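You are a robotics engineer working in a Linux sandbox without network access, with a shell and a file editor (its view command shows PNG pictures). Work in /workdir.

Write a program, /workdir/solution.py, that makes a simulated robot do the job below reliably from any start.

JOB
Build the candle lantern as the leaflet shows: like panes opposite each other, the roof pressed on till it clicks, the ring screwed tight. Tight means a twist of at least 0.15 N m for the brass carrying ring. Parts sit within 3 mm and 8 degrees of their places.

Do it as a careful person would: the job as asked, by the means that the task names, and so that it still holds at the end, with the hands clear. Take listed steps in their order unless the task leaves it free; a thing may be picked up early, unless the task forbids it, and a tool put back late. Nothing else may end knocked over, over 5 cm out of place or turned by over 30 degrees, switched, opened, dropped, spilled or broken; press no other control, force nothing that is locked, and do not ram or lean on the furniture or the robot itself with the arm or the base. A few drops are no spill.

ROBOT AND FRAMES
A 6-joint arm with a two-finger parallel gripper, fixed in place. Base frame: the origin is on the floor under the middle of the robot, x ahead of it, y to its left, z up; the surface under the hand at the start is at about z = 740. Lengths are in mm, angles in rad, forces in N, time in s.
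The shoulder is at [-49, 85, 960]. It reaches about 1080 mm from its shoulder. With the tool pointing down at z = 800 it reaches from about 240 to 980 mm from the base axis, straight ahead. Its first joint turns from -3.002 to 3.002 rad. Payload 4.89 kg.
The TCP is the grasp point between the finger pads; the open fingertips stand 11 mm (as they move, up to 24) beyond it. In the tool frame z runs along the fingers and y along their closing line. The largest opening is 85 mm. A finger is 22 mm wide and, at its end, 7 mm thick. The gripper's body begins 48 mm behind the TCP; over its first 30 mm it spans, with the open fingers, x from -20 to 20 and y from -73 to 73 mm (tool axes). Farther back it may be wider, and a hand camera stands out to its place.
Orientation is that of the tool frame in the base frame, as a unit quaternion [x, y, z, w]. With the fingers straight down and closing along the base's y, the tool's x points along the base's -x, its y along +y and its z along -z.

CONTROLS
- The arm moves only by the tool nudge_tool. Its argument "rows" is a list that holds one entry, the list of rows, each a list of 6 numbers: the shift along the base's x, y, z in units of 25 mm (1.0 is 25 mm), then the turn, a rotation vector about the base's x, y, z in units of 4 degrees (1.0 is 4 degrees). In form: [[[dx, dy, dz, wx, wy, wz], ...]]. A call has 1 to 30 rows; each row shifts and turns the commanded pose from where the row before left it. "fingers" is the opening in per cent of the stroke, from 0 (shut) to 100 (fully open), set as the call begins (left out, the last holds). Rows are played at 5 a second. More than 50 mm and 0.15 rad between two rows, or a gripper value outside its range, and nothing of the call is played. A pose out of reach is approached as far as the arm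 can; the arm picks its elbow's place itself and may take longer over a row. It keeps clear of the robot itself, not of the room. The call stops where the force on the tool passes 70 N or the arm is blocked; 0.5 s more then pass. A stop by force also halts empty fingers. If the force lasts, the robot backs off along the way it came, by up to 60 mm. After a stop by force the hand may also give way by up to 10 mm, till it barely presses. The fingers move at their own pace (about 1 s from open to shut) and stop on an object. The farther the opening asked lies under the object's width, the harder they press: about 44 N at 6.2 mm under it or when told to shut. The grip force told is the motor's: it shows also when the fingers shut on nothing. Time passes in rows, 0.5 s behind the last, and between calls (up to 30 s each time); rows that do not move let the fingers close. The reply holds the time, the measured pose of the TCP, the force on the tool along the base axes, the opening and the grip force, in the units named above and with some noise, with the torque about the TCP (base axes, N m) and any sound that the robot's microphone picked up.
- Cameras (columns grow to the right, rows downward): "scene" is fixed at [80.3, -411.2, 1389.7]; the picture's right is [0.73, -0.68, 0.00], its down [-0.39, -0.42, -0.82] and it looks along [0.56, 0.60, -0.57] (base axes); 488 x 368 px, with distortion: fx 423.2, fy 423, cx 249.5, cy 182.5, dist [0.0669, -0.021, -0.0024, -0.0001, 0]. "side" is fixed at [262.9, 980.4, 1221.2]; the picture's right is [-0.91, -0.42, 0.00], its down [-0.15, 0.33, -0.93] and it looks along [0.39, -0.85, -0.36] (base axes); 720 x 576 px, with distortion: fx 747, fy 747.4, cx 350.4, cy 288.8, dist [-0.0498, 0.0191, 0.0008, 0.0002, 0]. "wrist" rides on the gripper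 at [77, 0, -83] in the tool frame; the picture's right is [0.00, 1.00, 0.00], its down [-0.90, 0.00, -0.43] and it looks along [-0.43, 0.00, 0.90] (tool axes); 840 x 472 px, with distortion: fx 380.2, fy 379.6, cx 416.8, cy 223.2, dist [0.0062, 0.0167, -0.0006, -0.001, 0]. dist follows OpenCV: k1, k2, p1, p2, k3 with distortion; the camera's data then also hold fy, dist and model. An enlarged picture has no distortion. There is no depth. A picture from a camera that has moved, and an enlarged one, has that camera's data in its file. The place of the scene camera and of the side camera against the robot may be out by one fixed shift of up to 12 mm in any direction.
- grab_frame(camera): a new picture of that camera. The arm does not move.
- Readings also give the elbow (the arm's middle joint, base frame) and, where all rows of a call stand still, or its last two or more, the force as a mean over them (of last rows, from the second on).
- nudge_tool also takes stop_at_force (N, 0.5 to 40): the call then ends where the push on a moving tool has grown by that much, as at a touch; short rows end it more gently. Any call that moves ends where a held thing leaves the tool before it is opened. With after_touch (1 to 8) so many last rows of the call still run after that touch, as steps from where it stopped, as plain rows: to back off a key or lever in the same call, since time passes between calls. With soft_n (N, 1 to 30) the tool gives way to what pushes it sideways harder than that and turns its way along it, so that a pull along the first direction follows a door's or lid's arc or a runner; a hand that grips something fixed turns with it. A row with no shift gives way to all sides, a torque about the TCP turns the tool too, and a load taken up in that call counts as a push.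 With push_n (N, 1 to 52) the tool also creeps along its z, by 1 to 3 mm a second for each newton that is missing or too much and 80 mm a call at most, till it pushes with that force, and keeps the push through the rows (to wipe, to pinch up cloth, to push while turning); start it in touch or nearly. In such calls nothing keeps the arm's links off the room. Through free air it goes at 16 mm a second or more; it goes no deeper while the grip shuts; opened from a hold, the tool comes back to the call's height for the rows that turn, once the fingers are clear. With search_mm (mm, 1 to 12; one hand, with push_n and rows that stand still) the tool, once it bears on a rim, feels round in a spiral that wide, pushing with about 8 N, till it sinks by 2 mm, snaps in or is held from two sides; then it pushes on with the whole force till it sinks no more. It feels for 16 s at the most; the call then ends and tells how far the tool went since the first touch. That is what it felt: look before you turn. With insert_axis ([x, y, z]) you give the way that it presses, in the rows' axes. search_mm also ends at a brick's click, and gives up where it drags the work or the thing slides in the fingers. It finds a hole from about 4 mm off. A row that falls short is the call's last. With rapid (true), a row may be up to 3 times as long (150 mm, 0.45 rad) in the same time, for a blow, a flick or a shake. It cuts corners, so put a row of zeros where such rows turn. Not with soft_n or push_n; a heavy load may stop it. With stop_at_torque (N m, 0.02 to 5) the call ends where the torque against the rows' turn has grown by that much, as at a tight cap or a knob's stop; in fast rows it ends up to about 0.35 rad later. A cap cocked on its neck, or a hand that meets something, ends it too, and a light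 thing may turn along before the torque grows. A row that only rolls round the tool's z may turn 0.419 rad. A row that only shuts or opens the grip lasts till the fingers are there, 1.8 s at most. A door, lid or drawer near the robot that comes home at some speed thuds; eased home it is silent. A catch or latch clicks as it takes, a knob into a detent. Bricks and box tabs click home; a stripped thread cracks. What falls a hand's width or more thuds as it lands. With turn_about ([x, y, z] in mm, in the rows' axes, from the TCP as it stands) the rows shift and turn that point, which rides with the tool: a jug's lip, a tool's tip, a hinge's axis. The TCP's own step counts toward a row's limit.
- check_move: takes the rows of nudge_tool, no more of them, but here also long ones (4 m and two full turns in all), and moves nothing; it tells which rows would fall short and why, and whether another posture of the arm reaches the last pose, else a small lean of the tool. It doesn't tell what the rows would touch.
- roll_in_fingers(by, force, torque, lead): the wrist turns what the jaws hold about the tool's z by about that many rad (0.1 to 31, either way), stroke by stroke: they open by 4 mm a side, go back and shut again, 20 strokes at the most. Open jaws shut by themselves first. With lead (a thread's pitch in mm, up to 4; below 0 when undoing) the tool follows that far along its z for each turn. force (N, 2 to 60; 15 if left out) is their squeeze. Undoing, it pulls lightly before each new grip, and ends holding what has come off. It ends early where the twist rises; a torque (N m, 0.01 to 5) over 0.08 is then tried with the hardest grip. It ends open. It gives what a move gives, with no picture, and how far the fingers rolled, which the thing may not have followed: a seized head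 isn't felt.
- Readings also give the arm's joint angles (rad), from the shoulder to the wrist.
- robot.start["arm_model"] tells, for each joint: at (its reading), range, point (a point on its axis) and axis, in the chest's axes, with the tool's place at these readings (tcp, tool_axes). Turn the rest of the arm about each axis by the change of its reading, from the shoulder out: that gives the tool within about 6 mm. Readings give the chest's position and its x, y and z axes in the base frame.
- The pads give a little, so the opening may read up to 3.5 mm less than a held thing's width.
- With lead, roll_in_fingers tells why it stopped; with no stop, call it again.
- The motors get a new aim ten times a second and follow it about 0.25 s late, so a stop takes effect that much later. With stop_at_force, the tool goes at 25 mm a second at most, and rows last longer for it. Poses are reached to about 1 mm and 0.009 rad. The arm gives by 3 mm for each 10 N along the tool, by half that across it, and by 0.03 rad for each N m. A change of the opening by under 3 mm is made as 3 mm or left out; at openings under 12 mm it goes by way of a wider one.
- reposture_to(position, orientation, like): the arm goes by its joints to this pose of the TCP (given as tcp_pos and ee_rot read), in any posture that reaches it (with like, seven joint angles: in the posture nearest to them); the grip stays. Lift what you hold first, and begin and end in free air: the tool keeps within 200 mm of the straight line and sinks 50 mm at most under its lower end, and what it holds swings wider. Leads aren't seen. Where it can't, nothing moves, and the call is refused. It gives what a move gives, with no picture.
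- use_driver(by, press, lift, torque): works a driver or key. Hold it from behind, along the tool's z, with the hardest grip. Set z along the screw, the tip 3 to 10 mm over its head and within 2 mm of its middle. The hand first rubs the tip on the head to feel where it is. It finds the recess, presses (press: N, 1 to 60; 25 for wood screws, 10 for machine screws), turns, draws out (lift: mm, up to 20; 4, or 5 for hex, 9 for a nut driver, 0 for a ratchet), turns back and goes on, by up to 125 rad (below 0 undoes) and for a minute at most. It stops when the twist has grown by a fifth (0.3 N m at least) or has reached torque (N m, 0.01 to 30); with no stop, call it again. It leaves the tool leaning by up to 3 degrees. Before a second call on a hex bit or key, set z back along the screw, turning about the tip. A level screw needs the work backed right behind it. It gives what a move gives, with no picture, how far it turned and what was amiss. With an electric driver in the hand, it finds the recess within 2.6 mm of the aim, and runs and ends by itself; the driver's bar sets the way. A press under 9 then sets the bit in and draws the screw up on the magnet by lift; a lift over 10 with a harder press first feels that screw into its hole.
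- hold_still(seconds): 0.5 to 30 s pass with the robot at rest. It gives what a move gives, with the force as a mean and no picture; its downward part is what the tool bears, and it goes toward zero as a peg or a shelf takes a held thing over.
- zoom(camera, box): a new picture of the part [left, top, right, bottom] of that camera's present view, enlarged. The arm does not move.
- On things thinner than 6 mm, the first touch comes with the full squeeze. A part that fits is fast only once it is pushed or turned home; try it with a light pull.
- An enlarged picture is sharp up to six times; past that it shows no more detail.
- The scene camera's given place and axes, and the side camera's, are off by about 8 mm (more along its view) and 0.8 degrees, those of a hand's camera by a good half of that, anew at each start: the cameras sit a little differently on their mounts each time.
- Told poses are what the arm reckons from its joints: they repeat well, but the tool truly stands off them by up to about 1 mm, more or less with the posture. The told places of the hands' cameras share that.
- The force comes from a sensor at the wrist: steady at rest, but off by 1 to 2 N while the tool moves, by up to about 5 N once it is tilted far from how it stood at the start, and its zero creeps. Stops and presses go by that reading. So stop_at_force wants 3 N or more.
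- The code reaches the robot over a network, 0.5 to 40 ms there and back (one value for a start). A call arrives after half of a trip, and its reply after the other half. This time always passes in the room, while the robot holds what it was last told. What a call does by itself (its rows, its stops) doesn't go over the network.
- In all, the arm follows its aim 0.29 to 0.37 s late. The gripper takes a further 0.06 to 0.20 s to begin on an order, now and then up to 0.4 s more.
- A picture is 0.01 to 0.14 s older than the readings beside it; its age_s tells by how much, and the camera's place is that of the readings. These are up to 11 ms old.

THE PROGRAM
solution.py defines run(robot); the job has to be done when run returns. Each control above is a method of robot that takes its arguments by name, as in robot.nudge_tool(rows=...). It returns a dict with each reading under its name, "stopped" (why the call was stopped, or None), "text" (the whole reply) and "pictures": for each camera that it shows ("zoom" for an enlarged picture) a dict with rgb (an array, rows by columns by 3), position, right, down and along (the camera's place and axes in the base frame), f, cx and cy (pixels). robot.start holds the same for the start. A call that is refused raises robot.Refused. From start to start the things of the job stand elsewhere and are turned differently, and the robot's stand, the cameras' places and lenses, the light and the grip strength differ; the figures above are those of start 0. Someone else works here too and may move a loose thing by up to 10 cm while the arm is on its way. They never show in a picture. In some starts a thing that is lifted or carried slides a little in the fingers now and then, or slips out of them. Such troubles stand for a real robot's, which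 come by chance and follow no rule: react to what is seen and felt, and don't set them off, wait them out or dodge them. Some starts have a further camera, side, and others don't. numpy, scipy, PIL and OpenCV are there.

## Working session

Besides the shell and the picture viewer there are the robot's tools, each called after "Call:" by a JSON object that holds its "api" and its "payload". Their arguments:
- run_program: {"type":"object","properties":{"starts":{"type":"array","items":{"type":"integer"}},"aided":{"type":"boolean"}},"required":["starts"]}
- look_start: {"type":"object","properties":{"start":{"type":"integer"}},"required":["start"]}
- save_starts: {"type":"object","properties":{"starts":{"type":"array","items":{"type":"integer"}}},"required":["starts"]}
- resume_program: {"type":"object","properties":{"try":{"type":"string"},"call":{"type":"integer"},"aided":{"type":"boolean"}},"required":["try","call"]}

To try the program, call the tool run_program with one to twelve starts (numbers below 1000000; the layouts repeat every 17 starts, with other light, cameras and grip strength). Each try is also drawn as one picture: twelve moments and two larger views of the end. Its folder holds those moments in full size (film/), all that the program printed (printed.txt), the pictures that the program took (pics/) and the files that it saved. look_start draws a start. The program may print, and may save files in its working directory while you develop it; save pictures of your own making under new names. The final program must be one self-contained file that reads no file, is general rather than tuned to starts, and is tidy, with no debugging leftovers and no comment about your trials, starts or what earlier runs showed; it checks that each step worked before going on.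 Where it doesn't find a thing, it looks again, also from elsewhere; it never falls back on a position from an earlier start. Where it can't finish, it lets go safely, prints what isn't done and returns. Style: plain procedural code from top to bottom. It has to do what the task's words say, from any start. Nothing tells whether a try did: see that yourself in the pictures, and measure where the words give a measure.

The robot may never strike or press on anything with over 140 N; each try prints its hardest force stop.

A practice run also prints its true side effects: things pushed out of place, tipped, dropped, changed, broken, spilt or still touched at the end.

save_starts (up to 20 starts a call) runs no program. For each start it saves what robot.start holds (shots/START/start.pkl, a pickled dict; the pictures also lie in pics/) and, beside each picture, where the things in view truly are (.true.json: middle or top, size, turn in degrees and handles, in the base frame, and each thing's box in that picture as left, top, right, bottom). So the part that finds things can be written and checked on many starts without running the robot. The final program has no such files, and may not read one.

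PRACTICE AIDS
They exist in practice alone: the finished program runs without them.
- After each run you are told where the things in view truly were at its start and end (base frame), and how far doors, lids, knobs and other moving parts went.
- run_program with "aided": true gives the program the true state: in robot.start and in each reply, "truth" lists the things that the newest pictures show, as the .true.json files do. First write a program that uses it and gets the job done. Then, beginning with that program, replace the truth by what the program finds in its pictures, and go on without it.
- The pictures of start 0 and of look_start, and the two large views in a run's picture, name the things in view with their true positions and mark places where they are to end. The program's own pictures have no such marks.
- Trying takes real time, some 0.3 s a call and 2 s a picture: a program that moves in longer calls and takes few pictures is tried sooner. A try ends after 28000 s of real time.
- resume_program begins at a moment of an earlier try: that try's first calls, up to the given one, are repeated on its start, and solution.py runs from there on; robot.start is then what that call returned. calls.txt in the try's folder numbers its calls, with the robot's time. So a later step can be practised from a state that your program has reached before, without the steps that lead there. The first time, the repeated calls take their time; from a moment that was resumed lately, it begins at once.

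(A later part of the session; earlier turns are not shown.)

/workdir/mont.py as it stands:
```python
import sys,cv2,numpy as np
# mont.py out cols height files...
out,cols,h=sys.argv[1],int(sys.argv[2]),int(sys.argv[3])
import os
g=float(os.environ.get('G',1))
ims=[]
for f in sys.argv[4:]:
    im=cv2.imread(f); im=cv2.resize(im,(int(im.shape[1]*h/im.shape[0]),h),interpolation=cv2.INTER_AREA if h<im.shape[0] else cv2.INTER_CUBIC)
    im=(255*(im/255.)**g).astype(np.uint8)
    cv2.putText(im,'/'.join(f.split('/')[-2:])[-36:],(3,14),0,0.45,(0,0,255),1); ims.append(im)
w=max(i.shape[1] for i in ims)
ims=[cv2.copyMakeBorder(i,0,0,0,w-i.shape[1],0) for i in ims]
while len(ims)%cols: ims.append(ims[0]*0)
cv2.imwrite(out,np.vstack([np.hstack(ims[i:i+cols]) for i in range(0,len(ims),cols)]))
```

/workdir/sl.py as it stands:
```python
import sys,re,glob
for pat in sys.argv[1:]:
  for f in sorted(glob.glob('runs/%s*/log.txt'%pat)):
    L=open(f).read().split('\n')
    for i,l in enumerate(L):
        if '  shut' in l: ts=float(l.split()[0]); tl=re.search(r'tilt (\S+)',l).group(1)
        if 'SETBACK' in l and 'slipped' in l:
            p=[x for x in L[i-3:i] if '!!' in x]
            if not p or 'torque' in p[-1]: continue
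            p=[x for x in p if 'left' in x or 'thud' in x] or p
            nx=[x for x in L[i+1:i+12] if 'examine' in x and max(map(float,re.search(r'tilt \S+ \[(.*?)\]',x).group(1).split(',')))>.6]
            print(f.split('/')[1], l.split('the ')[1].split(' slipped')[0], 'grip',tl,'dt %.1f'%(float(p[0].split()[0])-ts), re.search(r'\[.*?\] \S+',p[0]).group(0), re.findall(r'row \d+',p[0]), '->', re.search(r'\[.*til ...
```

Call:
{"api": "run_program", "payload": {"starts": [48,49,50,51,52,53,54,55,56,57,58,61]}}

```text
start 48: the program ran to its end; ended at 852 s after 475 calls; force stops 0; side effects: none; picture: runs/023_start48/film.png
truly, at the start (base frame, mm): cast lantern frame middle [602.0, 279.0, 801.0], turned 162.0 degrees; brass candle cup middle [548.0, -101.0, 760.0], turned 65.0 degrees; beeswax candle middle [537.0, -13.0, 768.0], turned -116.0 degrees; amber glass pane middle [616.0, 403.0, 800.0], turned 4.0 degrees; green glass pane middle [611.0, 483.0, 800.0], turned 4.0 degrees; amber glass pane middle [614.0, 443.0, 800.0], turned 4.0 degrees; green glass pane middle [608.0, 523.0, 800.0], turned 4.0 degrees; chimney cowl middle [660.0, -109.0, 747.0], turned 92.0 degrees; copper lantern roof middle [732.0, 31.0, 780.0], turned -164.0 degrees; brass carrying ring middle [751.0, 244.0, 747.0], turned -110.0 degrees; slotted pane rack middle [612.0, 463.0, 752.0], turned 4.0 degrees
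truly, at the end (base frame, mm): cast lantern frame middle [602.0, 279.0, 801.0], turned 162.0 degrees; brass candle cup middle [603.0, 279.0, 774.0], turned 65.0 degrees; beeswax candle middle [603.0, 279.0, 806.0], turned -121.0 degrees; amber glass pane middle [647.0, 265.0, 806.0], turned 72.0 degrees; green glass pane middle [616.0, 324.0, 806.0], turned -18.0 degrees; amber glass pane middle [557.0, 294.0, 806.0], turned 72.0 degrees; green glass pane middle [587.0, 235.0, 806.0], turned -18.0 degrees; chimney cowl middle [602.0, 279.0, 919.0], turned 104.0 degrees; copper lantern roof middle [602.0, 279.0, 894.0], turned 162.0 degrees; brass carrying ring middle [602.0, 279.0, 949.0], turned 13.0 degrees; slotted pane rack middle [612.0, 463.0, 752.0], turned 4.0 degrees
The lantern is built.

start 49: the program ran to its end; ended at 807 s after 452 calls; force stops 0; side effects: none; picture: runs/023_start49/film.png
truly, at the start (base frame, mm): cast lantern frame middle [484.0, 106.0, 801.0], turned 153.0 degrees; brass candle cup middle [724.0, 231.0, 760.0], turned 13.0 degrees; beeswax candle middle [814.0, -24.0, 768.0], turned -133.0 degrees; amber glass pane middle [782.0, 429.0, 800.0], turned 17.0 degrees; green glass pane middle [758.0, 505.0, 800.0], turned 17.0 degrees; amber glass pane middle [770.0, 467.0, 800.0], turned 17.0 degrees; green glass pane middle [746.0, 544.0, 800.0], turned 17.0 degrees; chimney cowl middle [675.0, -2.0, 747.0], turned -16.0 degrees; copper lantern roof middle [589.0, 344.0, 780.0], turned 92.0 degrees; brass carrying ring middle [515.0, 490.0, 747.0], turned 66.0 degrees
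truly, at the end (base frame, mm): cast lantern frame middle [484.0, 106.0, 801.0], turned 153.0 degrees; brass candle cup middle [484.0, 106.0, 774.0], turned -17.0 degrees; beeswax candle middle [484.0, 105.0, 806.0], turned -145.0 degrees; amber glass pane middle [442.0, 127.0, 806.0], turned 64.0 degrees; green glass pane middle [463.0, 64.0, 806.0], turned -27.0 degrees; amber glass pane middle [526.0, 85.0, 806.0], turned 63.0 degrees; green glass pane middle [505.0, 148.0, 806.0], turned -27.0 degrees; chimney cowl middle [484.0, 106.0, 919.0], turned -24.0 degrees; copper lantern roof middle [484.0, 106.0, 894.0], turned 63.0 degrees; brass carrying ring middle [484.0, 106.0, 949.0], turned 172.0 degrees
The lantern is built.

start 50: the program ran to its end; ended at 849 s after 511 calls; force stops 0; side effects: none; picture: runs/023_start50/film.png
truly, at the start (base frame, mm): cast lantern frame middle [697.0, 266.0, 801.0], turned -153.0 degrees; brass candle cup middle [627.0, -7.0, 760.0], turned -169.0 degrees; beeswax candle middle [431.0, 211.0, 768.0], turned 14.0 degrees; amber glass pane middle [654.0, 450.0, 800.0], turned -2.0 degrees; green glass pane middle [657.0, 530.0, 800.0], turned -2.0 degrees; amber glass pane middle [656.0, 490.0, 800.0], turned -2.0 degrees; green glass pane middle [658.0, 570.0, 800.0], turned -2.0 degrees; chimney cowl middle [550.0, 291.0, 747.0], turned -29.0 degrees; copper lantern roof middle [501.0, 60.0, 780.0], turned 87.0 degrees; brass carrying ring middle [379.0, 561.0, 747.0], turned -120.0 degrees
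truly, at the end (base frame, mm): cast lantern frame middle [697.0, 266.0, 801.0], turned -153.0 degrees; brass candle cup middle [697.0, 266.0, 774.0], turned -126.0 degrees; beeswax candle middle [697.0, 266.0, 806.0], turned 23.0 degrees; amber glass pane middle [719.0, 224.0, 806.0], turned 27.0 degrees; green glass pane middle [739.0, 288.0, 806.0], turned -63.0 degrees; amber glass pane middle [675.0, 307.0, 806.0], turned 27.0 degrees; green glass pane middle [655.0, 245.0, 806.0], turned -63.0 degrees; chimney cowl middle [697.0, 265.0, 919.0], turned -2.0 degrees; copper lantern roof middle [697.0, 266.0, 894.0], turned 117.0 degrees; brass carrying ring middle [697.0, 266.0, 949.0], turned 5.0 degrees; lantern leaflet middle [927.0, 265.0, 873.0], turned -84.0 degrees
Setback: the second green pane slipped.
The lantern is built.

start 51: the program ran to its end; ended at 939 s after 543 calls; force stops 0; side effects: none; picture: runs/023_start51/film.png
truly, at the start (base frame, mm): cast lantern frame middle [567.0, 228.0, 801.0], turned -142.0 degrees; brass candle cup middle [800.0, -142.0, 760.0], turned 91.0 degrees; beeswax candle middle [688.0, -37.0, 768.0], turned 25.0 degrees; amber glass pane middle [789.0, 403.0, 800.0], turned 37.0 degrees; green glass pane middle [740.0, 467.0, 800.0], turned 37.0 degrees; amber glass pane middle [765.0, 435.0, 800.0], turned 37.0 degrees; green glass pane middle [716.0, 499.0, 800.0], turned 37.0 degrees; chimney cowl middle [535.0, -133.0, 747.0], turned -63.0 degrees; copper lantern roof middle [783.0, 116.0, 780.0], turned 27.0 degrees; brass carrying ring middle [798.0, 300.0, 747.0], turned -21.0 degrees
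truly, at the end (base frame, mm): cast lantern frame middle [567.0, 228.0, 801.0], turned -142.0 degrees; brass candle cup middle [568.0, 228.0, 774.0], turned 153.0 degrees; beeswax candle middle [568.0, 228.0, 806.0], turned 73.0 degrees; amber glass pane middle [596.0, 191.0, 806.0], turned 38.0 degrees; green glass pane middle [605.0, 257.0, 806.0], turned -52.0 degrees; amber glass pane middle [538.0, 265.0, 806.0], turned 38.0 degrees; green glass pane middle [531.0, 199.0, 806.0], turned -52.0 degrees; chimney cowl middle [568.0, 228.0, 919.0], turned 4.0 degrees; copper lantern roof middle [567.0, 228.0, 894.0], turned 38.0 degrees; brass carrying ring middle [567.0, 228.0, 949.0], turned 8.0 degrees
Setback: the first green pane slipped.
The lantern is built.

start 52: the program ran to its end; ended at 840 s after 514 calls; force stops 0; side effects: none; picture: runs/023_start52/film.png
truly, at the start (base frame, mm): cast lantern frame middle [784.0, 224.0, 801.0], turned 113.0 degrees; brass candle cup middle [707.0, -33.0, 760.0], turned 124.0 degrees; beeswax candle middle [724.0, 338.0, 768.0], turned 153.0 degrees; amber glass pane middle [779.0, 424.0, 800.0], turned 8.0 degrees; green glass pane middle [768.0, 504.0, 800.0], turned 8.0 degrees; amber glass pane middle [774.0, 464.0, 800.0], turned 8.0 degrees; green glass pane middle [763.0, 543.0, 800.0], turned 8.0 degrees; chimney cowl middle [598.0, 54.0, 747.0], turned 178.0 degrees; copper lantern roof middle [540.0, 244.0, 780.0], turned 59.0 degrees; brass carrying ring middle [624.0, 433.0, 747.0], turned 60.0 degrees
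truly, at the end (base frame, mm): cast lantern frame middle [784.0, 224.0, 801.0], turned 113.0 degrees; brass candle cup middle [784.0, 224.0, 774.0], turned 158.0 degrees; beeswax candle middle [784.0, 225.0, 806.0], turned 146.0 degrees; amber glass pane middle [766.0, 268.0, 806.0], turned 23.0 degrees; green glass pane middle [741.0, 207.0, 806.0], turned -67.0 degrees; amber glass pane middle [802.0, 181.0, 806.0], turned 23.0 degrees; green glass pane middle [827.0, 243.0, 806.0], turned -67.0 degrees; chimney cowl middle [784.0, 225.0, 919.0], turned -143.0 degrees; copper lantern roof middle [784.0, 224.0, 894.0], turned 113.0 degrees; brass carrying ring middle [784.0, 224.0, 949.0], turned -179.0 degrees; lantern leaflet middle [1029.0, 251.0, 873.0], turned -79.0 degrees
The lantern is built.

start 53: the program ran to its end; ended at 798 s after 463 calls; force stops 0; side effects: none; picture: runs/023_start53/film.png
truly, at the start (base frame, mm): cast lantern frame middle [628.0, 220.0, 801.0], turned -1.0 degrees; brass candle cup middle [836.0, 253.0, 760.0], turned 169.0 degrees; beeswax candle middle [650.0, -49.0, 768.0], turned -167.0 degrees; amber glass pane middle [783.0, 386.0, 800.0], turned -31.0 degrees; green glass pane middle [824.0, 454.0, 800.0], turned -31.0 degrees; amber glass pane middle [804.0, 420.0, 800.0], turned -31.0 degrees; green glass pane middle [845.0, 488.0, 800.0], turned -31.0 degrees; chimney cowl middle [617.0, 58.0, 747.0], turned -29.0 degrees; copper lantern roof middle [899.0, 81.0, 780.0], turned -104.0 degrees; brass carrying ring middle [631.0, 531.0, 747.0], turned 65.0 degrees
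truly, at the end (base frame, mm): cast lantern frame middle [628.0, 220.0, 801.0], turned -1.0 degrees; brass candle cup middle [629.0, 220.0, 774.0], turned 153.0 degrees; beeswax candle middle [628.0, 220.0, 806.0], turned -152.0 degrees; amber glass pane middle [626.0, 173.0, 806.0], turned -1.0 degrees; green glass pane middle [676.0, 219.0, 806.0], turned 89.0 degrees; amber glass pane middle [629.0, 267.0, 806.0], turned -1.0 degrees; green glass pane middle [582.0, 221.0, 806.0], turned 89.0 degrees; chimney cowl middle [628.0, 221.0, 919.0], turned -16.0 degrees; copper lantern roof middle [628.0, 220.0, 894.0], turned -91.0 degrees; brass carrying ring middle [628.0, 220.0, 949.0], turned -171.0 degrees
The lantern is built.

start 54: the program ran to its end; ended at 862 s after 503 calls; force stops 0; side effects: none; picture: runs/023_start54/film.png
truly, at the start (base frame, mm): cast lantern frame middle [706.0, 419.0, 801.0], turned -2.0 degrees; brass candle cup middle [582.0, 118.0, 760.0], turned 152.0 degrees; beeswax candle middle [654.0, 19.0, 768.0], turned -85.0 degrees; amber glass pane middle [589.0, 551.0, 800.0], turned -22.0 degrees; green glass pane middle [619.0, 625.0, 800.0], turned -22.0 degrees; amber glass pane middle [604.0, 588.0, 800.0], turned -22.0 degrees; green glass pane middle [635.0, 662.0, 800.0], turned -22.0 degrees; chimney cowl middle [563.0, 284.0, 747.0], turned -173.0 degrees; copper lantern roof middle [575.0, -87.0, 780.0], turned 110.0 degrees; brass carrying ring middle [536.0, 359.0, 747.0], turned -34.0 degrees; lantern leaflet middle [948.0, 238.0, 873.0], turned -106.0 degrees
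truly, at the end (base frame, mm): cast lantern frame middle [706.0, 419.0, 801.0], turned -2.0 degrees; brass candle cup middle [706.0, 419.0, 774.0], turned 145.0 degrees; beeswax candle middle [706.0, 419.0, 806.0], turned -74.0 degrees; amber glass pane middle [704.0, 371.0, 806.0], turned -2.0 degrees; green glass pane middle [753.0, 417.0, 806.0], turned 88.0 degrees; amber glass pane middle [707.0, 466.0, 806.0], turned -2.0 degrees; green glass pane middle [658.0, 420.0, 806.0], turned 88.0 degrees; chimney cowl middle [706.0, 419.0, 919.0], turned 168.0 degrees; copper lantern roof middle [706.0, 419.0, 894.0], turned 88.0 degrees; brass carrying ring middle [706.0, 419.0, 949.0], turned 17.0 degrees; lantern leaflet middle [948.0, 238.0, 873.0], turned -106.0 degrees; slotted pane rack middle [612.0, 606.0, 752.0], turned -22.0 degrees
The lantern is built.

start 55: the program ran to its end; ended at 1224 s after 793 calls; force stops 0; side effects: none; picture: runs/023_start55/film.png
truly, at the start (base frame, mm): cast lantern frame middle [519.0, 573.0, 801.0], turned -69.0 degrees; brass candle cup middle [803.0, 328.0, 760.0], turned -139.0 degrees; beeswax candle middle [750.0, 40.0, 768.0], turned 15.0 degrees; amber glass pane middle [706.0, 558.0, 800.0], turned 12.0 degrees; green glass pane middle [690.0, 636.0, 800.0], turned 12.0 degrees; amber glass pane middle [698.0, 597.0, 800.0], turned 12.0 degrees; green glass pane middle [681.0, 675.0, 800.0], turned 12.0 degrees; chimney cowl middle [631.0, 15.0, 747.0], turned -43.0 degrees; copper lantern roof middle [574.0, 305.0, 780.0], turned -172.0 degrees; brass carrying ring middle [561.0, 722.0, 747.0], turned 76.0 degrees
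truly, at the end (base frame, mm): cast lantern frame middle [518.0, 573.0, 801.0], turned -70.0 degrees; brass candle cup middle [518.0, 573.0, 774.0], turned -130.0 degrees; beeswax candle middle [518.0, 573.0, 806.0], turned 49.0 degrees; amber glass pane middle [502.0, 617.0, 806.0], turned 20.0 degrees; green glass pane middle [475.0, 557.0, 806.0], turned 110.0 degrees; amber glass pane middle [534.0, 529.0, 806.0], turned 20.0 degrees; green glass pane middle [562.0, 589.0, 806.0], turned 110.0 degrees; chimney cowl middle [518.0, 574.0, 919.0], turned 5.0 degrees; copper lantern roof middle [518.0, 573.0, 894.0], turned -160.0 degrees; brass carrying ring middle [518.0, 573.0, 949.0], turned 38.0 degrees; slotted pane rack middle [694.0, 616.0, 752.0], turned 12.0 degrees
Setback: the first green pane does not go into its place.
Setback: the first green pane slipped.
Setback: the ring slipped.
Setback: the cowl slipped.
Setback: the ring slipped.
The lantern is built.

start 56: the program ran to its end; ended at 886 s after 525 calls; force stops 0; side effects: none; picture: runs/023_start56/film.png
truly, at the start (base frame, mm): cast lantern frame middle [613.0, 278.0, 801.0], turned -72.0 degrees; brass candle cup middle [720.0, 80.0, 760.0], turned -34.0 degrees; beeswax candle middle [433.0, 287.0, 768.0], turned 65.0 degrees; amber glass pane middle [804.0, 454.0, 800.0], turned 8.0 degrees; green glass pane middle [793.0, 534.0, 800.0], turned 8.0 degrees; amber glass pane middle [799.0, 494.0, 800.0], turned 8.0 degrees; green glass pane middle [787.0, 573.0, 800.0], turned 8.0 degrees; chimney cowl middle [527.0, 119.0, 747.0], turned -42.0 degrees; copper lantern roof middle [664.0, -49.0, 780.0], turned -82.0 degrees; brass carrying ring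 middle [600.0, 491.0, 747.0], turned 140.0 degrees
truly, at the end (base frame, mm): cast lantern frame middle [613.0, 278.0, 801.0], turned -72.0 degrees; brass candle cup middle [613.0, 277.0, 774.0], turned -16.0 degrees; beeswax candle middle [613.0, 278.0, 806.0], turned 56.0 degrees; amber glass pane middle [598.0, 322.0, 806.0], turned 18.0 degrees; green glass pane middle [568.0, 262.0, 806.0], turned -72.0 degrees; amber glass pane middle [628.0, 233.0, 806.0], turned 18.0 degrees; green glass pane middle [657.0, 292.0, 806.0], turned -72.0 degrees; chimney cowl middle [614.0, 278.0, 919.0], turned -24.0 degrees; copper lantern roof middle [613.0, 278.0, 894.0], turned -72.0 degrees; brass carrying ring middle [613.0, 278.0, 949.0], turned -163.0 degrees
Setback: the first amber pane slipped.
The lantern is built.

start 57: the program ran to its end; ended at 900 s after 496 calls; force stops 0; side effects: none; picture: runs/023_start57/film.png
truly, at the start (base frame, mm): cast lantern frame middle [560.0, 246.0, 801.0], turned 0.0 degrees; brass candle cup middle [778.0, 295.0, 760.0], turned -108.0 degrees; beeswax candle middle [648.0, 287.0, 768.0], turned -78.0 degrees; amber glass pane middle [750.0, 447.0, 800.0], turned -22.0 degrees; green glass pane middle [780.0, 521.0, 800.0], turned -22.0 degrees; amber glass pane middle [765.0, 484.0, 800.0], turned -22.0 degrees; green glass pane middle [795.0, 558.0, 800.0], turned -22.0 degrees; chimney cowl middle [602.0, -48.0, 747.0], turned 17.0 degrees; copper lantern roof middle [834.0, 45.0, 780.0], turned -94.0 degrees; brass carrying ring middle [620.0, 420.0, 747.0], turned 156.0 degrees
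truly, at the end (base frame, mm): cast lantern frame middle [560.0, 246.0, 801.0], turned 0.0 degrees; brass candle cup middle [560.0, 246.0, 774.0], turned -127.0 degrees; beeswax candle middle [560.0, 246.0, 806.0], turned 117.0 degrees; amber glass pane middle [559.0, 200.0, 806.0], turned 0.0 degrees; green glass pane middle [607.0, 246.0, 806.0], turned 90.0 degrees; amber glass pane middle [561.0, 294.0, 806.0], turned 0.0 degrees; green glass pane middle [513.0, 247.0, 806.0], turned 89.0 degrees; chimney cowl middle [560.0, 246.0, 919.0], turned 31.0 degrees; copper lantern roof middle [560.0, 246.0, 894.0], turned -90.0 degrees; brass carrying ring middle [560.0, 246.0, 949.0], turned -172.0 degrees
The lantern is built.

start 58: the program ran to its end; ended at 889 s after 536 calls; force stops 0; side effects: none; picture: runs/023_start58/film.png
truly, at the start (base frame, mm): cast lantern frame middle [570.0, 220.0, 801.0], turned 103.0 degrees; brass candle cup middle [673.0, 93.0, 760.0], turned -164.0 degrees; beeswax candle middle [732.0, -97.0, 768.0], turned -163.0 degrees; amber glass pane middle [703.0, 393.0, 800.0], turned -27.0 degrees; green glass pane middle [739.0, 465.0, 800.0], turned -27.0 degrees; amber glass pane middle [721.0, 429.0, 800.0], turned -27.0 degrees; green glass pane middle [758.0, 500.0, 800.0], turned -27.0 degrees; chimney cowl middle [913.0, -61.0, 747.0], turned -103.0 degrees; copper lantern roof middle [848.0, 119.0, 780.0], turned -137.0 degrees; brass carrying ring middle [825.0, 276.0, 747.0], turned -134.0 degrees
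truly, at the end (base frame, mm): cast lantern frame middle [571.0, 220.0, 801.0], turned 103.0 degrees; brass candle cup middle [570.0, 220.0, 774.0], turned -151.0 degrees; beeswax candle middle [571.0, 220.0, 806.0], turned -124.0 degrees; amber glass pane middle [582.0, 175.0, 806.0], turned 13.0 degrees; green glass pane middle [616.0, 231.0, 806.0], turned -77.0 degrees; amber glass pane middle [560.0, 266.0, 806.0], turned 13.0 degrees; green glass pane middle [525.0, 210.0, 806.0], turned -77.0 degrees; chimney cowl middle [571.0, 220.0, 919.0], turned -76.0 degrees; copper lantern roof middle [571.0, 220.0, 894.0], turned -167.0 degrees; brass carrying ring middle [571.0, 220.0, 949.0], turned 12.0 degrees
The lantern is built.

start 61: the program ran to its end; ended at 903 s after 519 calls; force stops 0; side effects: none; picture: runs/023_start61/film.png
truly, at the start (base frame, mm): cast lantern frame middle [769.0, 306.0, 801.0], turned 134.0 degrees; brass candle cup middle [473.0, 383.0, 760.0], turned -144.0 degrees; beeswax candle middle [643.0, 239.0, 768.0], turned 71.0 degrees; amber glass pane middle [620.0, 480.0, 800.0], turned -13.0 degrees; green glass pane middle [639.0, 558.0, 800.0], turned -13.0 degrees; amber glass pane middle [629.0, 519.0, 800.0], turned -13.0 degrees; green glass pane middle [648.0, 597.0, 800.0], turned -13.0 degrees; chimney cowl middle [542.0, -18.0, 747.0], turned -131.0 degrees; copper lantern roof middle [790.0, 93.0, 780.0], turned 63.0 degrees; brass carrying ring middle [860.0, 476.0, 747.0], turned 107.0 degrees
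truly, at the end (base frame, mm): cast lantern frame middle [769.0, 306.0, 801.0], turned 134.0 degrees; brass candle cup middle [769.0, 307.0, 774.0], turned -133.0 degrees; beeswax candle middle [769.0, 307.0, 806.0], turned 113.0 degrees; amber glass pane middle [736.0, 340.0, 806.0], turned 44.0 degrees; green glass pane middle [734.0, 274.0, 806.0], turned -46.0 degrees; amber glass pane middle [802.0, 273.0, 806.0], turned 44.0 degrees; green glass pane middle [803.0, 339.0, 806.0], turned -46.0 degrees; chimney cowl middle [768.0, 307.0, 919.0], turned -71.0 degrees; copper lantern roof middle [769.0, 306.0, 894.0], turned 134.0 degrees; brass carrying ring middle [769.0, 306.0, 949.0], turned -167.0 degrees; lantern leaflet middle [1033.0, 263.0, 873.0], turned -84.0 degrees
The lantern is built.
```

```bash
cd /workdir; cp dev.py dev_v5.py; grep -c leant runs/023*/log.txt | grep -v ':0'; awk '/grip first green/{f++} f==1' runs/023_start55/log.txt | grep -v -E 'slot|^ *[0-9.]+ +\[' | cut -c1-170; grep -h ' down .*pane' runs/023*/log.txt | sed 's/.*\(True\|False\) //; s/ .*//' | sort -n | tr '\n' ' '; grep -c ' down [a-z]' runs/023*/log.txt | tr '\n' ' '; python3 sl.py 023 | cut -c1-100
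```

```text
 288.3 grip first green pane [689.2 635.8 856.4] yaw 12.1 tilt 180.0 51.42 0
 293.7   there edge [-0.5  0.3  0. ] 0.99 d062
 302.7    settle 6 [-0.2 -0.1  0.1] [-0.3 -0.2  0.1]
 302.7   there edge [-0.  -0.4  0. ] 0.99 d063
 304.6   shut 2.9 [  0.4  -1.  108.3] yaw -0.2 tilt 179.8 [-0.4, 0.3, -0.2]
 312.5   hold edge [ 0.  0. -0.] yaw -0.0 tilt 0.0 support 0.78 d064
 313.8   lantern [-0.   0.3 -0.4] yaw 0.1 tilt 0.0 0.9 d065
 317.4    settle 2 [0.2 0.  0.2] [ 0.2 -0.2 -0.2]
 319.2   down first green pane (0, 0) True 114.19 [0.0, 0.7, 0.4]
 319.2   hold edge [0.  0.2 0. ] yaw -0.0 tilt 0.0 support 0.56 d066
 322.6   hold edge [ 0. -0. -0.] yaw -0.0 tilt 0.0 support 0.72 d067
 323.9   lantern [ 0.  -0.1 -0.4] yaw -0.0 tilt 0.0 0.9 d068
 325.2    settle 0 [-0.   0.1  0.2] [-0.1  0.2 -0.2]
 327.2   down first green pane (0, 0) True 114.39 [0.3, 0.3, 0.6]
 327.2   hold edge [ 0.  -0.2  0. ] yaw 0.0 tilt 0.0 support 0.6 d069
 330.5   hold edge [-0.   0.1  0. ] yaw -0.0 tilt 0.0 support 0.64 d070
 331.8   lantern [-0.1  0.1 -0.3] yaw 0.0 tilt 0.0 0.9 d071
 339.4    settle 6 [-0.  -0.5  0.3] [-0.2  0.3 -0.2]
 341.3   down first green pane (0, 0) True 114.59 [0.2, 0.5, 0.2]
 341.3   hold edge [ 0.  0. -0.] yaw -0.0 tilt 0.0 support 0.65 d072
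 344.6   hold edge [-0.  -0.1 -0. ] yaw -0.0 tilt 0.0 support 0.63 d073
 345.9   lantern [ 0.4 -0.2 -0.4] yaw -0.0 tilt 0.0 0.9 d074
 347.2    settle 0 [0.  0.2 0. ] [-0.2  0.3 -0.2]
 349.2   down first green pane (1.5, 0) True 114.89 [0.2, 0.2, 0.3]
 349.2   hold edge [ 0.   0.1 -0. ] yaw -0.0 tilt 0.0 support 0.64 d075
 352.5   hold edge [ 0.   0.2 -0. ] yaw -0.0 tilt 0.0 support 0.69 d076
 353.8   lantern [ 0.1  0.5 -0.3] yaw 0.0 tilt 0.0 0.9 d077
 360.2    settle 5 [ 0.1  0.  -0.2] [ 0.4 -0.9 -0.1]
 362.2   down first green pane (-1.5, 0) True 112.49 [-1.2, 0.7, 4.8]
 362.2   hold edge [-0. -0. -0.] yaw -0.0 tilt 0.0 support 0.52 d078
 365.7   hold edge [-0.   0.2  0. ] yaw -0.0 tilt 0.0 support 0.6 d079
 367.0   lantern [-0.3 -0.4 -0.3] yaw 0.0 tilt 0.0 0.9 d080
 374.6    settle 6 [-0.3  0.2 -0.4] [-0.4 -0.2  0.5]
 376.6   down first green pane (0, 1.5) True 113.39 [-0.2, 0.0, 0.3]
 376.6   hold edge [ 0.  -0.2  0. ] yaw 0.0 tilt 0.0 support 0.71 d081
 380.2   hold edge [-0.   0.2  0. ] yaw -0.0 tilt 0.0 support 0.53 d082
 381.5   lantern [ 0.3  0.1 -0.3] yaw 0.0 tilt 0.0 0.89 d083
 386.3    settle 3 [-0.2  0.   0.2] [-0.2  0.1 -0.1]
 388.2   down first green pane (0, -1.5) True 114.19 [0.0, 0.2, 0.0]
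 388.2   hold edge [-0.  -0.1  0. ] yaw -0.0 tilt 0.0 support 0.44 d084
 389.5 SETBACK the first green pane does not go into its place
 399.9   set down [692.6 637.8 806.1] yaw 11.9 tilt 1.6 58.1
 405.2 examine lantern [518.6 572.2 740. ] yaw 20.7 tilt 0.0 [0.97, 0.97] d085
 407.1 examine rack [693.7 616.2 740. ] yaw 12.1 tilt 0.0 [0.78, 0.63, 0.78] d086
-0.9 -0.33 -0.31 -0.29 -0.21 -0.21 -0.2 -0.19 -0.14 -0.12 -0.12 -0.11 -0.11 -0.11 -0.1 -0.03 -0.02 -0.02 -0.02 -0.01 -0.01 -0.0 0.04 0.08 0.08 0.09 0.1 0.1 0.19 0.19 0.2 0.21 0.26 0.41 0.49 0.5 0.6 0.7 0.8 0.9 0.99 3.18 4.78 4.79 4.89 6.59 8.45 9.98 112.49 113.39 114.19 114.19 114.39 114.59 114.89 116.05 116.06 116.24 116.35 runs/023_start48/log.txt:9 runs/023_start49/log.txt:9 runs/023_start50/log.txt:9 runs/023_start51/log.txt:9 runs/023_start52/log.txt:9 runs/023_start53/log.txt:9 runs/023_start54/log.txt:9 runs/023_start55/log.txt:20 runs/023_start56/log.txt:9 runs/023_start57/log.txt:9 runs/023_start58/log.txt:9 runs/023_start61/log.txt:9 023_start50 second green pane grip 179.7 dt 1.3 [658.0, 529.3, 886.5] 0.0 ['row 5'] -> [697.2 265.1 
023_start51 first green pane grip 179.7 dt 1.7 [717.2, 498.4, 885.8] 0.0 ['row 5'] -> [567.5 228.  7
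023_start55 first green pane grip 174.0 dt 1.3 [701.7, 638.5, 887.5] 0.0 ['row 5'] -> [518.8 572.7 7
023_start55 ring grip 80.7 dt 3.1 [565.5, 720.0, 898.0] 0.0 ['row 5'] -> [518.  573.2 740. ] yaw 20.
023_start55 cowl grip 179.9 dt 3.1 [631.6, 15.4, 856.1] 0.0 ['row 3'] -> [518.  572.8 740. ] yaw 19.
023_start55 ring grip 179.5 dt 4.2 [298.4, 741.0, 992.2] 2.9 ['row 9'] -> [517.8 573.  740. ] yaw 19
023_start56 first amber pane grip 179.5 dt 1.6 [804.4, 453.4, 887.4] 0.0 ['row 5'] -> [612.9 277.2 7
```

```bash
cd /workdir; awk '$1>389 && $1<620' runs/023_start55/log.txt | cut -c1-150 | grep -v -E 'settle|lantern' | head -60; rm -f v/a.png; python3 mont.py v/a.png 3 330 runs/023_start55/d06[3-6]* runs/023_start55/d08[346]* runs/023_start55/d09[01]*
```

```text
 389.5 SETBACK the first green pane does not go into its place
 399.9   set down [692.6 637.8 806.1] yaw 11.9 tilt 1.6 58.1
 407.1 examine rack [693.7 616.2 740. ] yaw 12.1 tilt 0.0 [0.78, 0.63, 0.78] d086
 407.1   slot 20 green 1.42 [15. 20.  8.] yaw -0.0 tilt 3.8
 407.1       [15.2 20.   8. ] yaw -0.6 tilt 4.0 0.75
 407.1   slot 60 green 1.56 [ 0. 60.  8.] yaw -0.0 tilt 0.8
 407.1       [ 0.1 60.1  8. ] yaw -0.1 tilt 0.2 0.97
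 407.1 grip first green pane [702.7 638.7 857.1] yaw 11.5 tilt 176.0 62.61 -4
 412.9   there edge [ 0.2 -0.1 -0. ] 0.89 d089
 423.7   there edge [-0.2 -0.1  0. ] 0.86 d090
 425.4   shut 2.9 [  5.7  -0.5 108.7] yaw -0.4 tilt 174.0 [0.2, -0.2, -0.1]
 426.7    !! [701.7, 638.5, 887.5] 0.0 [0.5, 0.7, -0.3] ['stopped in row 5: the held thing left the tool; the commanded pose is now the measured one']
 427.8 SETBACK the first green pane slipped
 433.4 examine rack [693.6 616.3 740. ] yaw 12.1 tilt 0.0 [0.79, 0.6, 0.8] d092
 433.4   slot 20 green 1.44 [15. 20.  8.] yaw -0.0 tilt 3.8
 433.4       [15.1 20.   8. ] yaw -0.2 tilt 3.9 0.84
 433.4   slot 60 green 1.57 [ 0. 60.  8.] yaw -0.0 tilt 0.8
 433.4       [ 0.  60.1  8. ] yaw -0.0 tilt 0.2 0.94
 433.4 grip first green pane [702.5 638.7 857.1] yaw 11.8 tilt 176.0 62.5 -4
 439.0   there edge [-0.2  0.   0. ] 0.89 d095
 446.0   there edge [0.1 0.1 0. ] 0.85 d096
 447.7   shut 2.9 [  6.3  -0.1 109.2] yaw -0.4 tilt 174.4 [-0.1, 0.3, -0.4]
 455.6   hold edge [-0. -0. -0.] yaw 0.0 tilt 0.0 support 0.91 d097
 460.9   down first green pane (0, 0) True 116.05 [0.4, 0.1, 0.2]
 460.9   hold edge [-0.  0. -0.] yaw -0.0 tilt 0.0 support 0.79 d099
 464.2   hold edge [ 0.  -0.2  0. ] yaw 0.0 tilt 0.0 support 0.9 d100
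 472.8   down first green pane (0, 0) True 116.35 [0.1, 0.6, 0.4]
 472.8   hold edge [-0.   0.2 -0. ] yaw -0.0 tilt 0.0 support 0.88 d102
 476.2   hold edge [ 0. -0. -0.] yaw -0.0 tilt 0.0 support 0.86 d103
 482.5   down first green pane (0, 0) True 116.06 [0.1, 0.9, 0.2]
 482.5   hold edge [0.  0.3 0. ] yaw -0.0 tilt 0.0 support 0.84 d105
 485.8   hold edge [-0.  -0.2 -0. ] yaw 0.0 tilt 0.0 support 0.88 d106
 492.4   down first green pane (1.5, 0) True 116.24 [-0.2, 0.4, -0.3]
 492.4   hold edge [ 0. -0.  0.] yaw -0.0 tilt 0.0 support 0.79 d108
 495.8   hold edge [-0.   0.1 -0. ] yaw -0.0 tilt 0.0 support 0.88 d109
 516.6   down first green pane (-1.5, 0) True 8.45 [0.8, -6.0, 0.5]
 520.3   there edge [ 1.5 -0.2 -0.1] 0.99 d112
 525.2 examine rack [693.7 616.3 740. ] yaw 12.1 tilt 0.0 [0.87, 0.71, 0.88] d114
 525.2   slot 60 green 1.58 [ 0. 60.  8.] yaw -0.0 tilt 0.5
 525.2       [ 0.1 60.1  8. ] yaw -0.1 tilt 0.0 0.98
 525.2 grip second green pane [678.6 674.5 857.4] yaw 12.0 tilt 174.0 61.36 -6
 530.8   there edge [-0.7 -0.1  0.1] 0.97 d117
 534.5   there edge [-0.4 -0.   0.1] 0.96 d118
 536.2   shut 2.9 [  8.7   0.1 109.2] yaw -0.1 tilt 173.8 [0.1, 0.7, 0.2]
 544.3   hold edge [-0.  -0.3 -0. ] yaw 0.0 tilt 0.0 support 0.97 d119
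 564.3   down second green pane (0, 0) True -0.9 [0.8, 0.9, 0.1]
 567.8   there edge [ 1.   0.9 -0.1] 1.0 d122
 573.0 examine ring [538.3 727.1 750.5] yaw -14.2 tilt 99.4 [0.97, 0.97] d124
 573.0 spot [565.6 720.2 740. ] yaw -14.2 tilt 0.0 [320. 780. 740.] yaw -14.2 tilt 0.0
 584.5   there ring [-0.2  0.1  0. ] 0.99 d126
 589.4   there ring [-0.   0.2 -0. ] 0.99 d127
 591.1   shut 37.7 [28.1 -0.  14.5] yaw 0.3 tilt 80.7 [0.1, 0.5, 0.1]
 594.2    !! [565.5, 720.0, 898.0] 0.0 [0.5, 0.6, -0.5] ['stopped in row 5: the held thing left the tool; the commanded pose is now the measured one']
 595.3 SETBACK the ring slipped
 601.9 examine ring [558.6 723.8 750.5] yaw -3.6 tilt 99.4 [0.99, 0.99] d129
 601.9 spot [586.8 722.  740. ] yaw -3.6 tilt 0.0 [300. 740. 740.] yaw -3.6 tilt 0.0
 613.0   there ring [-0.2 -0.1 -0. ] 0.98 d131
```

View /workdir/v/a.png

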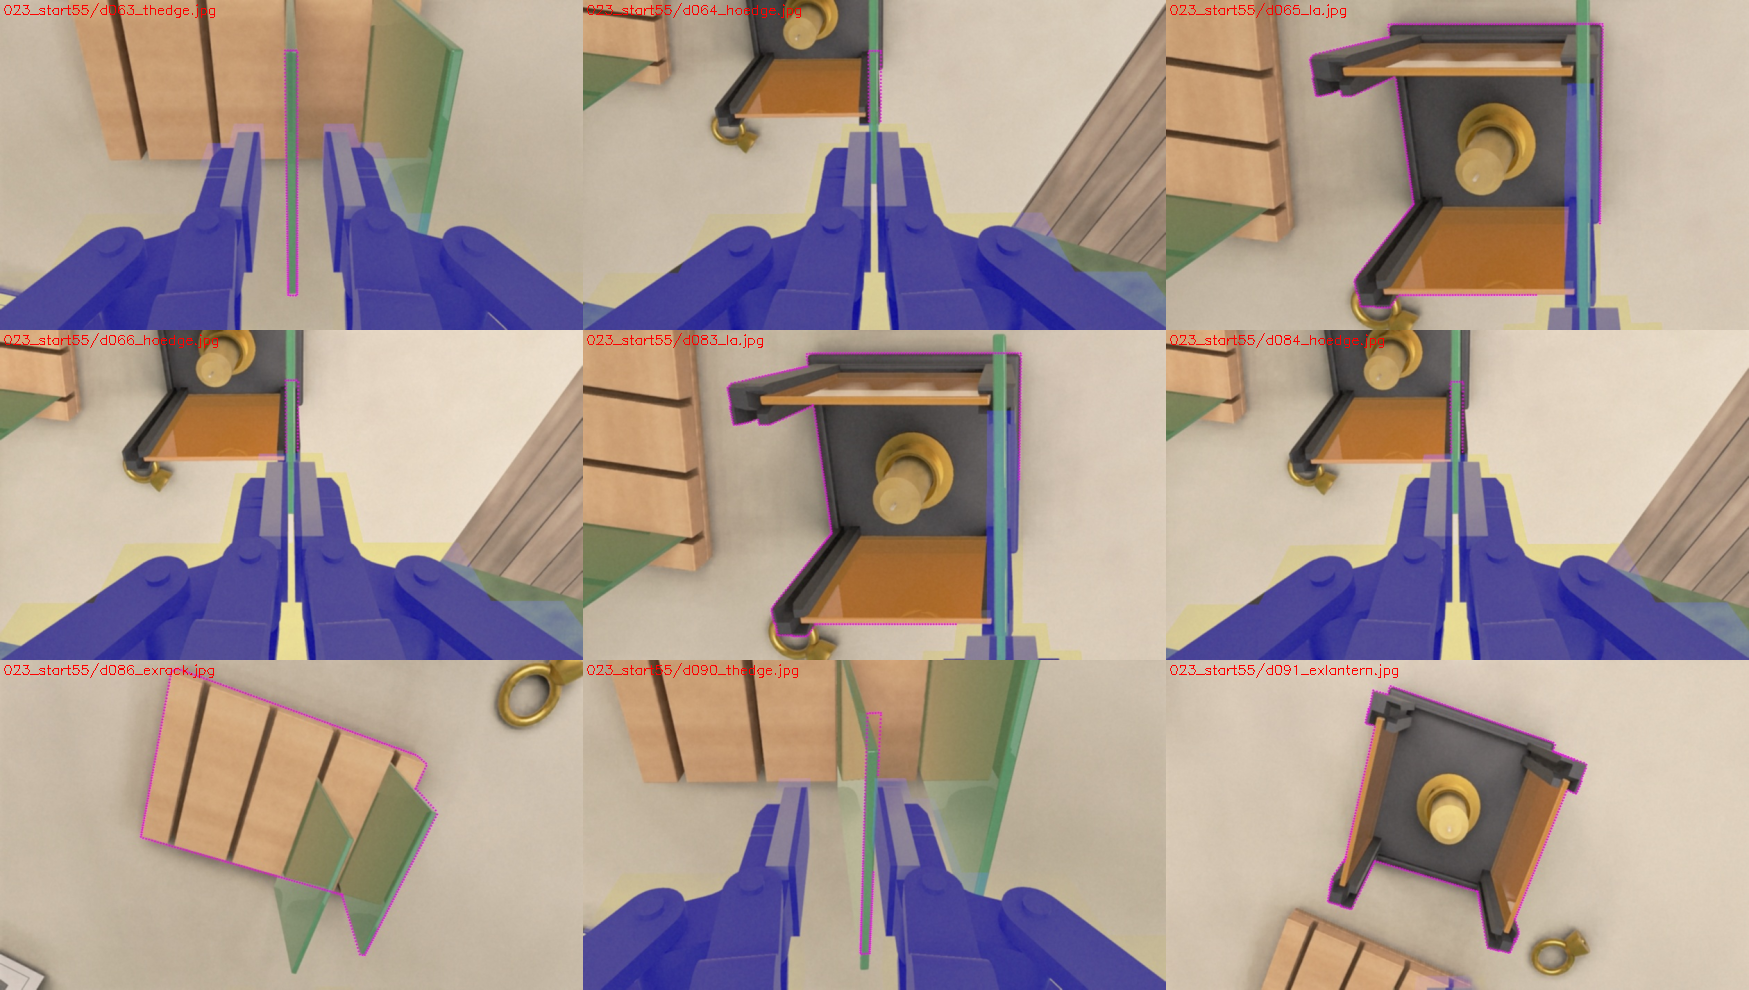

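```bash
cd /workdir; awk '$2>302 && $2<315' runs/023_start55/calls.txt; cat > solution.py <<'EOF'
def run(robot):
    print(robot.start['text'][:420].replace('\n',' | '))
    r=robot.grab_frame(camera='scene')
    for t in r.get('truth') or []:
        if 'green' in t['name']: print(t['centre'],t['size'],t['yaw'],t['tilt'])
EOF
```

```text
201 302.7 s nudge_tool
202 302.8 s zoom
203 304.6 s nudge_tool
204 306.3 s nudge_tool
205 307.9 s nudge_tool
206 308.9 s nudge_tool
207 312.5 s nudge_tool
208 312.6 s zoom
209 313.8 s nudge_tool
210 313.9 s zoom
```

Call:
{"api": "resume_program", "payload": {"try": "023_start55", "call": 206, "aided": true}}

```text
start 55: the program ran to its end; ended at 309 s after 1 calls; force stops 0; side effects: lantern pane2 is still touched; picture: runs/024_start55/film.png
truly, at the start (base frame, mm): cast lantern frame middle [519.0, 573.0, 801.0], turned -69.0 degrees; brass candle cup middle [803.0, 328.0, 760.0], turned -139.0 degrees; beeswax candle middle [750.0, 40.0, 768.0], turned 15.0 degrees; amber glass pane middle [706.0, 558.0, 800.0], turned 12.0 degrees; green glass pane middle [690.0, 636.0, 800.0], turned 12.0 degrees; amber glass pane middle [698.0, 597.0, 800.0], turned 12.0 degrees; green glass pane middle [681.0, 675.0, 800.0], turned 12.0 degrees; chimney cowl middle [631.0, 15.0, 747.0], turned -43.0 degrees; copper lantern roof middle [574.0, 305.0, 780.0], turned -172.0 degrees; brass carrying ring middle [561.0, 722.0, 747.0], turned 76.0 degrees
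truly, at the end (base frame, mm): cast lantern frame middle [519.0, 573.0, 801.0], turned -69.0 degrees; brass candle cup middle [519.0, 573.0, 774.0], turned -130.0 degrees; beeswax candle middle [519.0, 573.0, 806.0], turned 50.0 degrees; amber glass pane middle [502.0, 617.0, 806.0], turned 21.0 degrees; green glass pane middle [678.0, 638.0, 916.0], turned 11.0 degrees; amber glass pane middle [535.0, 529.0, 806.0], turned 21.0 degrees; green glass pane middle [681.0, 675.0, 800.0], turned 12.0 degrees; chimney cowl middle [631.0, 15.0, 747.0], turned -43.0 degrees; copper lantern roof middle [574.0, 305.0, 780.0], turned -172.0 degrees; brass carrying ring middle [561.0, 722.0, 747.0], turned 76.0 degrees; slotted pane rack middle [694.0, 616.0, 752.0], turned 12.0 degrees
time: 308.9 | tcp_pos: [690.1, 636.3, 993.7] | ee_rot: [-0.104, 0.993, 0.031, 0.039] | ft_force: [0.3, 0.8, -1.5] | moment: [-0.11, 0.03, -0.03] | opening: 2.9 | grip_force: 48.9 | joint angles: [0.637, 1.082, 0.0, 0.323, 1.503, 1.557, 0.429] | elbow: [358.2, 228.9, 1159.9] | joints allow a turn about the tool's z of: [2.618, -3.491] | chest position: [-0.0, 0.1, 960.0] | chest axes: [[1.0, 0.0, 0.0], [0.0, 1.0, 0.0], [0.0, 0.0, 1.0]]
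[678.0, 638.0, 916.0] [86.0, 3.0, 104.0] 11.0 22
[681.0, 675.0, 800.0] [86.0, 3.0, 104.0] 12.0 0
```

Call:
{"api": "resume_program", "payload": {"try": "023_start55", "call": 207, "aided": true}}

```text
start 55: the program ran to its end; ended at 313 s after 1 calls; force stops 0; side effects: lantern pane2 is still touched; picture: runs/025_start55/film.png
truly, at the start (base frame, mm): cast lantern frame middle [519.0, 573.0, 801.0], turned -69.0 degrees; brass candle cup middle [803.0, 328.0, 760.0], turned -139.0 degrees; beeswax candle middle [750.0, 40.0, 768.0], turned 15.0 degrees; amber glass pane middle [706.0, 558.0, 800.0], turned 12.0 degrees; green glass pane middle [690.0, 636.0, 800.0], turned 12.0 degrees; amber glass pane middle [698.0, 597.0, 800.0], turned 12.0 degrees; green glass pane middle [681.0, 675.0, 800.0], turned 12.0 degrees; chimney cowl middle [631.0, 15.0, 747.0], turned -43.0 degrees; copper lantern roof middle [574.0, 305.0, 780.0], turned -172.0 degrees; brass carrying ring middle [561.0, 722.0, 747.0], turned 76.0 degrees
truly, at the end (base frame, mm): cast lantern frame middle [519.0, 573.0, 801.0], turned -69.0 degrees; brass candle cup middle [519.0, 573.0, 774.0], turned -130.0 degrees; beeswax candle middle [519.0, 573.0, 806.0], turned 50.0 degrees; amber glass pane middle [502.0, 617.0, 806.0], turned 21.0 degrees; green glass pane middle [485.0, 544.0, 916.0], turned 112.0 degrees; amber glass pane middle [535.0, 529.0, 806.0], turned 21.0 degrees; green glass pane middle [681.0, 675.0, 800.0], turned 12.0 degrees; chimney cowl middle [631.0, 15.0, 747.0], turned -43.0 degrees; copper lantern roof middle [574.0, 305.0, 780.0], turned -172.0 degrees; brass carrying ring middle [561.0, 722.0, 747.0], turned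 76.0 degrees; slotted pane rack middle [694.0, 616.0, 752.0], turned 12.0 degrees
time: 312.5 | tcp_pos: [474.5, 556.4, 996.8] | ee_rot: [0.822, -0.57, 0.0, -0.001] | ft_force: [1.8, 1.0, -0.5] | moment: [0.0, -0.1, 0.05] | opening: 3.2 | grip_force: 48.9 | joint angles: [0.737, 0.49, 0.0, 1.328, 1.82, 1.569, -1.192] | elbow: [204.2, 139.9, 1334.9] | joints allow a turn about the tool's z of: [4.189, -1.745] | chest position: [-0.0, 0.1, 960.0] | chest axes: [[1.0, 0.0, 0.0], [0.0, 1.0, 0.0], [0.0, 0.0, 1.0]]
[485.0, 544.0, 916.0] [86.0, 3.0, 104.0] 112.0 21
[681.0, 675.0, 800.0] [86.0, 3.0, 104.0] 12.0 0
```

Call:
{"api": "resume_program", "payload": {"try": "023_start55", "call": 204, "aided": true}}

```text
start 55: the program ran to its end; ended at 306 s after 1 calls; force stops 0; side effects: lantern pane2 is still touched; picture: runs/026_start55/film.png
truly, at the start (base frame, mm): cast lantern frame middle [519.0, 573.0, 801.0], turned -69.0 degrees; brass candle cup middle [803.0, 328.0, 760.0], turned -139.0 degrees; beeswax candle middle [750.0, 40.0, 768.0], turned 15.0 degrees; amber glass pane middle [706.0, 558.0, 800.0], turned 12.0 degrees; green glass pane middle [690.0, 636.0, 800.0], turned 12.0 degrees; amber glass pane middle [698.0, 597.0, 800.0], turned 12.0 degrees; green glass pane middle [681.0, 675.0, 800.0], turned 12.0 degrees; chimney cowl middle [631.0, 15.0, 747.0], turned -43.0 degrees; copper lantern roof middle [574.0, 305.0, 780.0], turned -172.0 degrees; brass carrying ring middle [561.0, 722.0, 747.0], turned 76.0 degrees
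truly, at the end (base frame, mm): cast lantern frame middle [519.0, 573.0, 801.0], turned -69.0 degrees; brass candle cup middle [519.0, 573.0, 774.0], turned -130.0 degrees; beeswax candle middle [519.0, 573.0, 806.0], turned 50.0 degrees; amber glass pane middle [502.0, 617.0, 806.0], turned 21.0 degrees; green glass pane middle [673.0, 632.0, 810.0], turned 12.0 degrees; amber glass pane middle [535.0, 529.0, 806.0], turned 21.0 degrees; green glass pane middle [681.0, 675.0, 800.0], turned 12.0 degrees; chimney cowl middle [631.0, 15.0, 747.0], turned -43.0 degrees; copper lantern roof middle [574.0, 305.0, 780.0], turned -172.0 degrees; brass carrying ring middle [561.0, 722.0, 747.0], turned 76.0 degrees; slotted pane rack middle [694.0, 616.0, 752.0], turned 12.0 degrees; lantern leaflet middle [983.0, 302.0, 873.0], turned -99.0 degrees
time: 306.3 | tcp_pos: [689.9, 636.2, 887.1] | ee_rot: [-0.103, 0.995, 0.003, 0.002] | ft_force: [0.5, 0.7, -0.3] | moment: [-0.04, 0.07, -0.03] | opening: 3.2 | grip_force: 40.3 | joint angles: [0.639, 1.173, 0.0, 0.389, 1.567, 1.567, 0.431] | elbow: [370.2, 238.9, 1124.9] | joints allow a turn about the tool's z of: [2.618, -3.491] | chest position: [-0.0, 0.1, 960.0] | chest axes: [[1.0, 0.0, 0.0], [0.0, 1.0, 0.0], [0.0, 0.0, 1.0]]
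[673.0, 632.0, 810.0] [86.0, 3.0, 104.0] 12.0 17
[681.0, 675.0, 800.0] [86.0, 3.0, 104.0] 12.0 0
```

Call:
{"api": "resume_program", "payload": {"try": "023_start55", "call": 205, "aided": true}}

```text
start 55: the program ran to its end; ended at 308 s after 1 calls; force stops 0; side effects: lantern pane2 is still touched; picture: runs/027_start55/film.png
truly, at the start (base frame, mm): cast lantern frame middle [519.0, 573.0, 801.0], turned -69.0 degrees; brass candle cup middle [803.0, 328.0, 760.0], turned -139.0 degrees; beeswax candle middle [750.0, 40.0, 768.0], turned 15.0 degrees; amber glass pane middle [706.0, 558.0, 800.0], turned 12.0 degrees; green glass pane middle [690.0, 636.0, 800.0], turned 12.0 degrees; amber glass pane middle [698.0, 597.0, 800.0], turned 12.0 degrees; green glass pane middle [681.0, 675.0, 800.0], turned 12.0 degrees; chimney cowl middle [631.0, 15.0, 747.0], turned -43.0 degrees; copper lantern roof middle [574.0, 305.0, 780.0], turned -172.0 degrees; brass carrying ring middle [561.0, 722.0, 747.0], turned 76.0 degrees
truly, at the end (base frame, mm): cast lantern frame middle [519.0, 573.0, 801.0], turned -69.0 degrees; beeswax candle middle [519.0, 573.0, 806.0], turned 50.0 degrees; amber glass pane middle [502.0, 617.0, 806.0], turned 21.0 degrees; green glass pane middle [677.0, 636.0, 898.0], turned 11.0 degrees; amber glass pane middle [535.0, 529.0, 806.0], turned 21.0 degrees; green glass pane middle [681.0, 675.0, 800.0], turned 12.0 degrees; chimney cowl middle [631.0, 15.0, 747.0], turned -43.0 degrees; copper lantern roof middle [574.0, 305.0, 780.0], turned -172.0 degrees; brass carrying ring middle [561.0, 722.0, 747.0], turned 76.0 degrees; slotted pane rack middle [694.0, 616.0, 752.0], turned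 12.0 degrees
time: 307.9 | tcp_pos: [689.9, 636.3, 975.7] | ee_rot: [-0.103, 0.994, 0.024, 0.027] | ft_force: [0.1, 0.5, -1.2] | moment: [-0.06, 0.01, -0.01] | opening: 2.9 | grip_force: 48.9 | joint angles: [0.637, 1.112, 0.0, 0.3, 1.484, 1.557, 0.429] | elbow: [362.2, 231.9, 1147.9] | joints allow a turn about the tool's z of: [2.618, -3.491] | chest position: [-0.0, 0.1, 960.0] | chest axes: [[1.0, 0.0, 0.0], [0.0, 1.0, 0.0], [0.0, 0.0, 1.0]]
[677.0, 636.0, 898.0] [86.0, 3.0, 104.0] 11.0 20
[681.0, 675.0, 800.0] [86.0, 3.0, 104.0] 12.0 0
```

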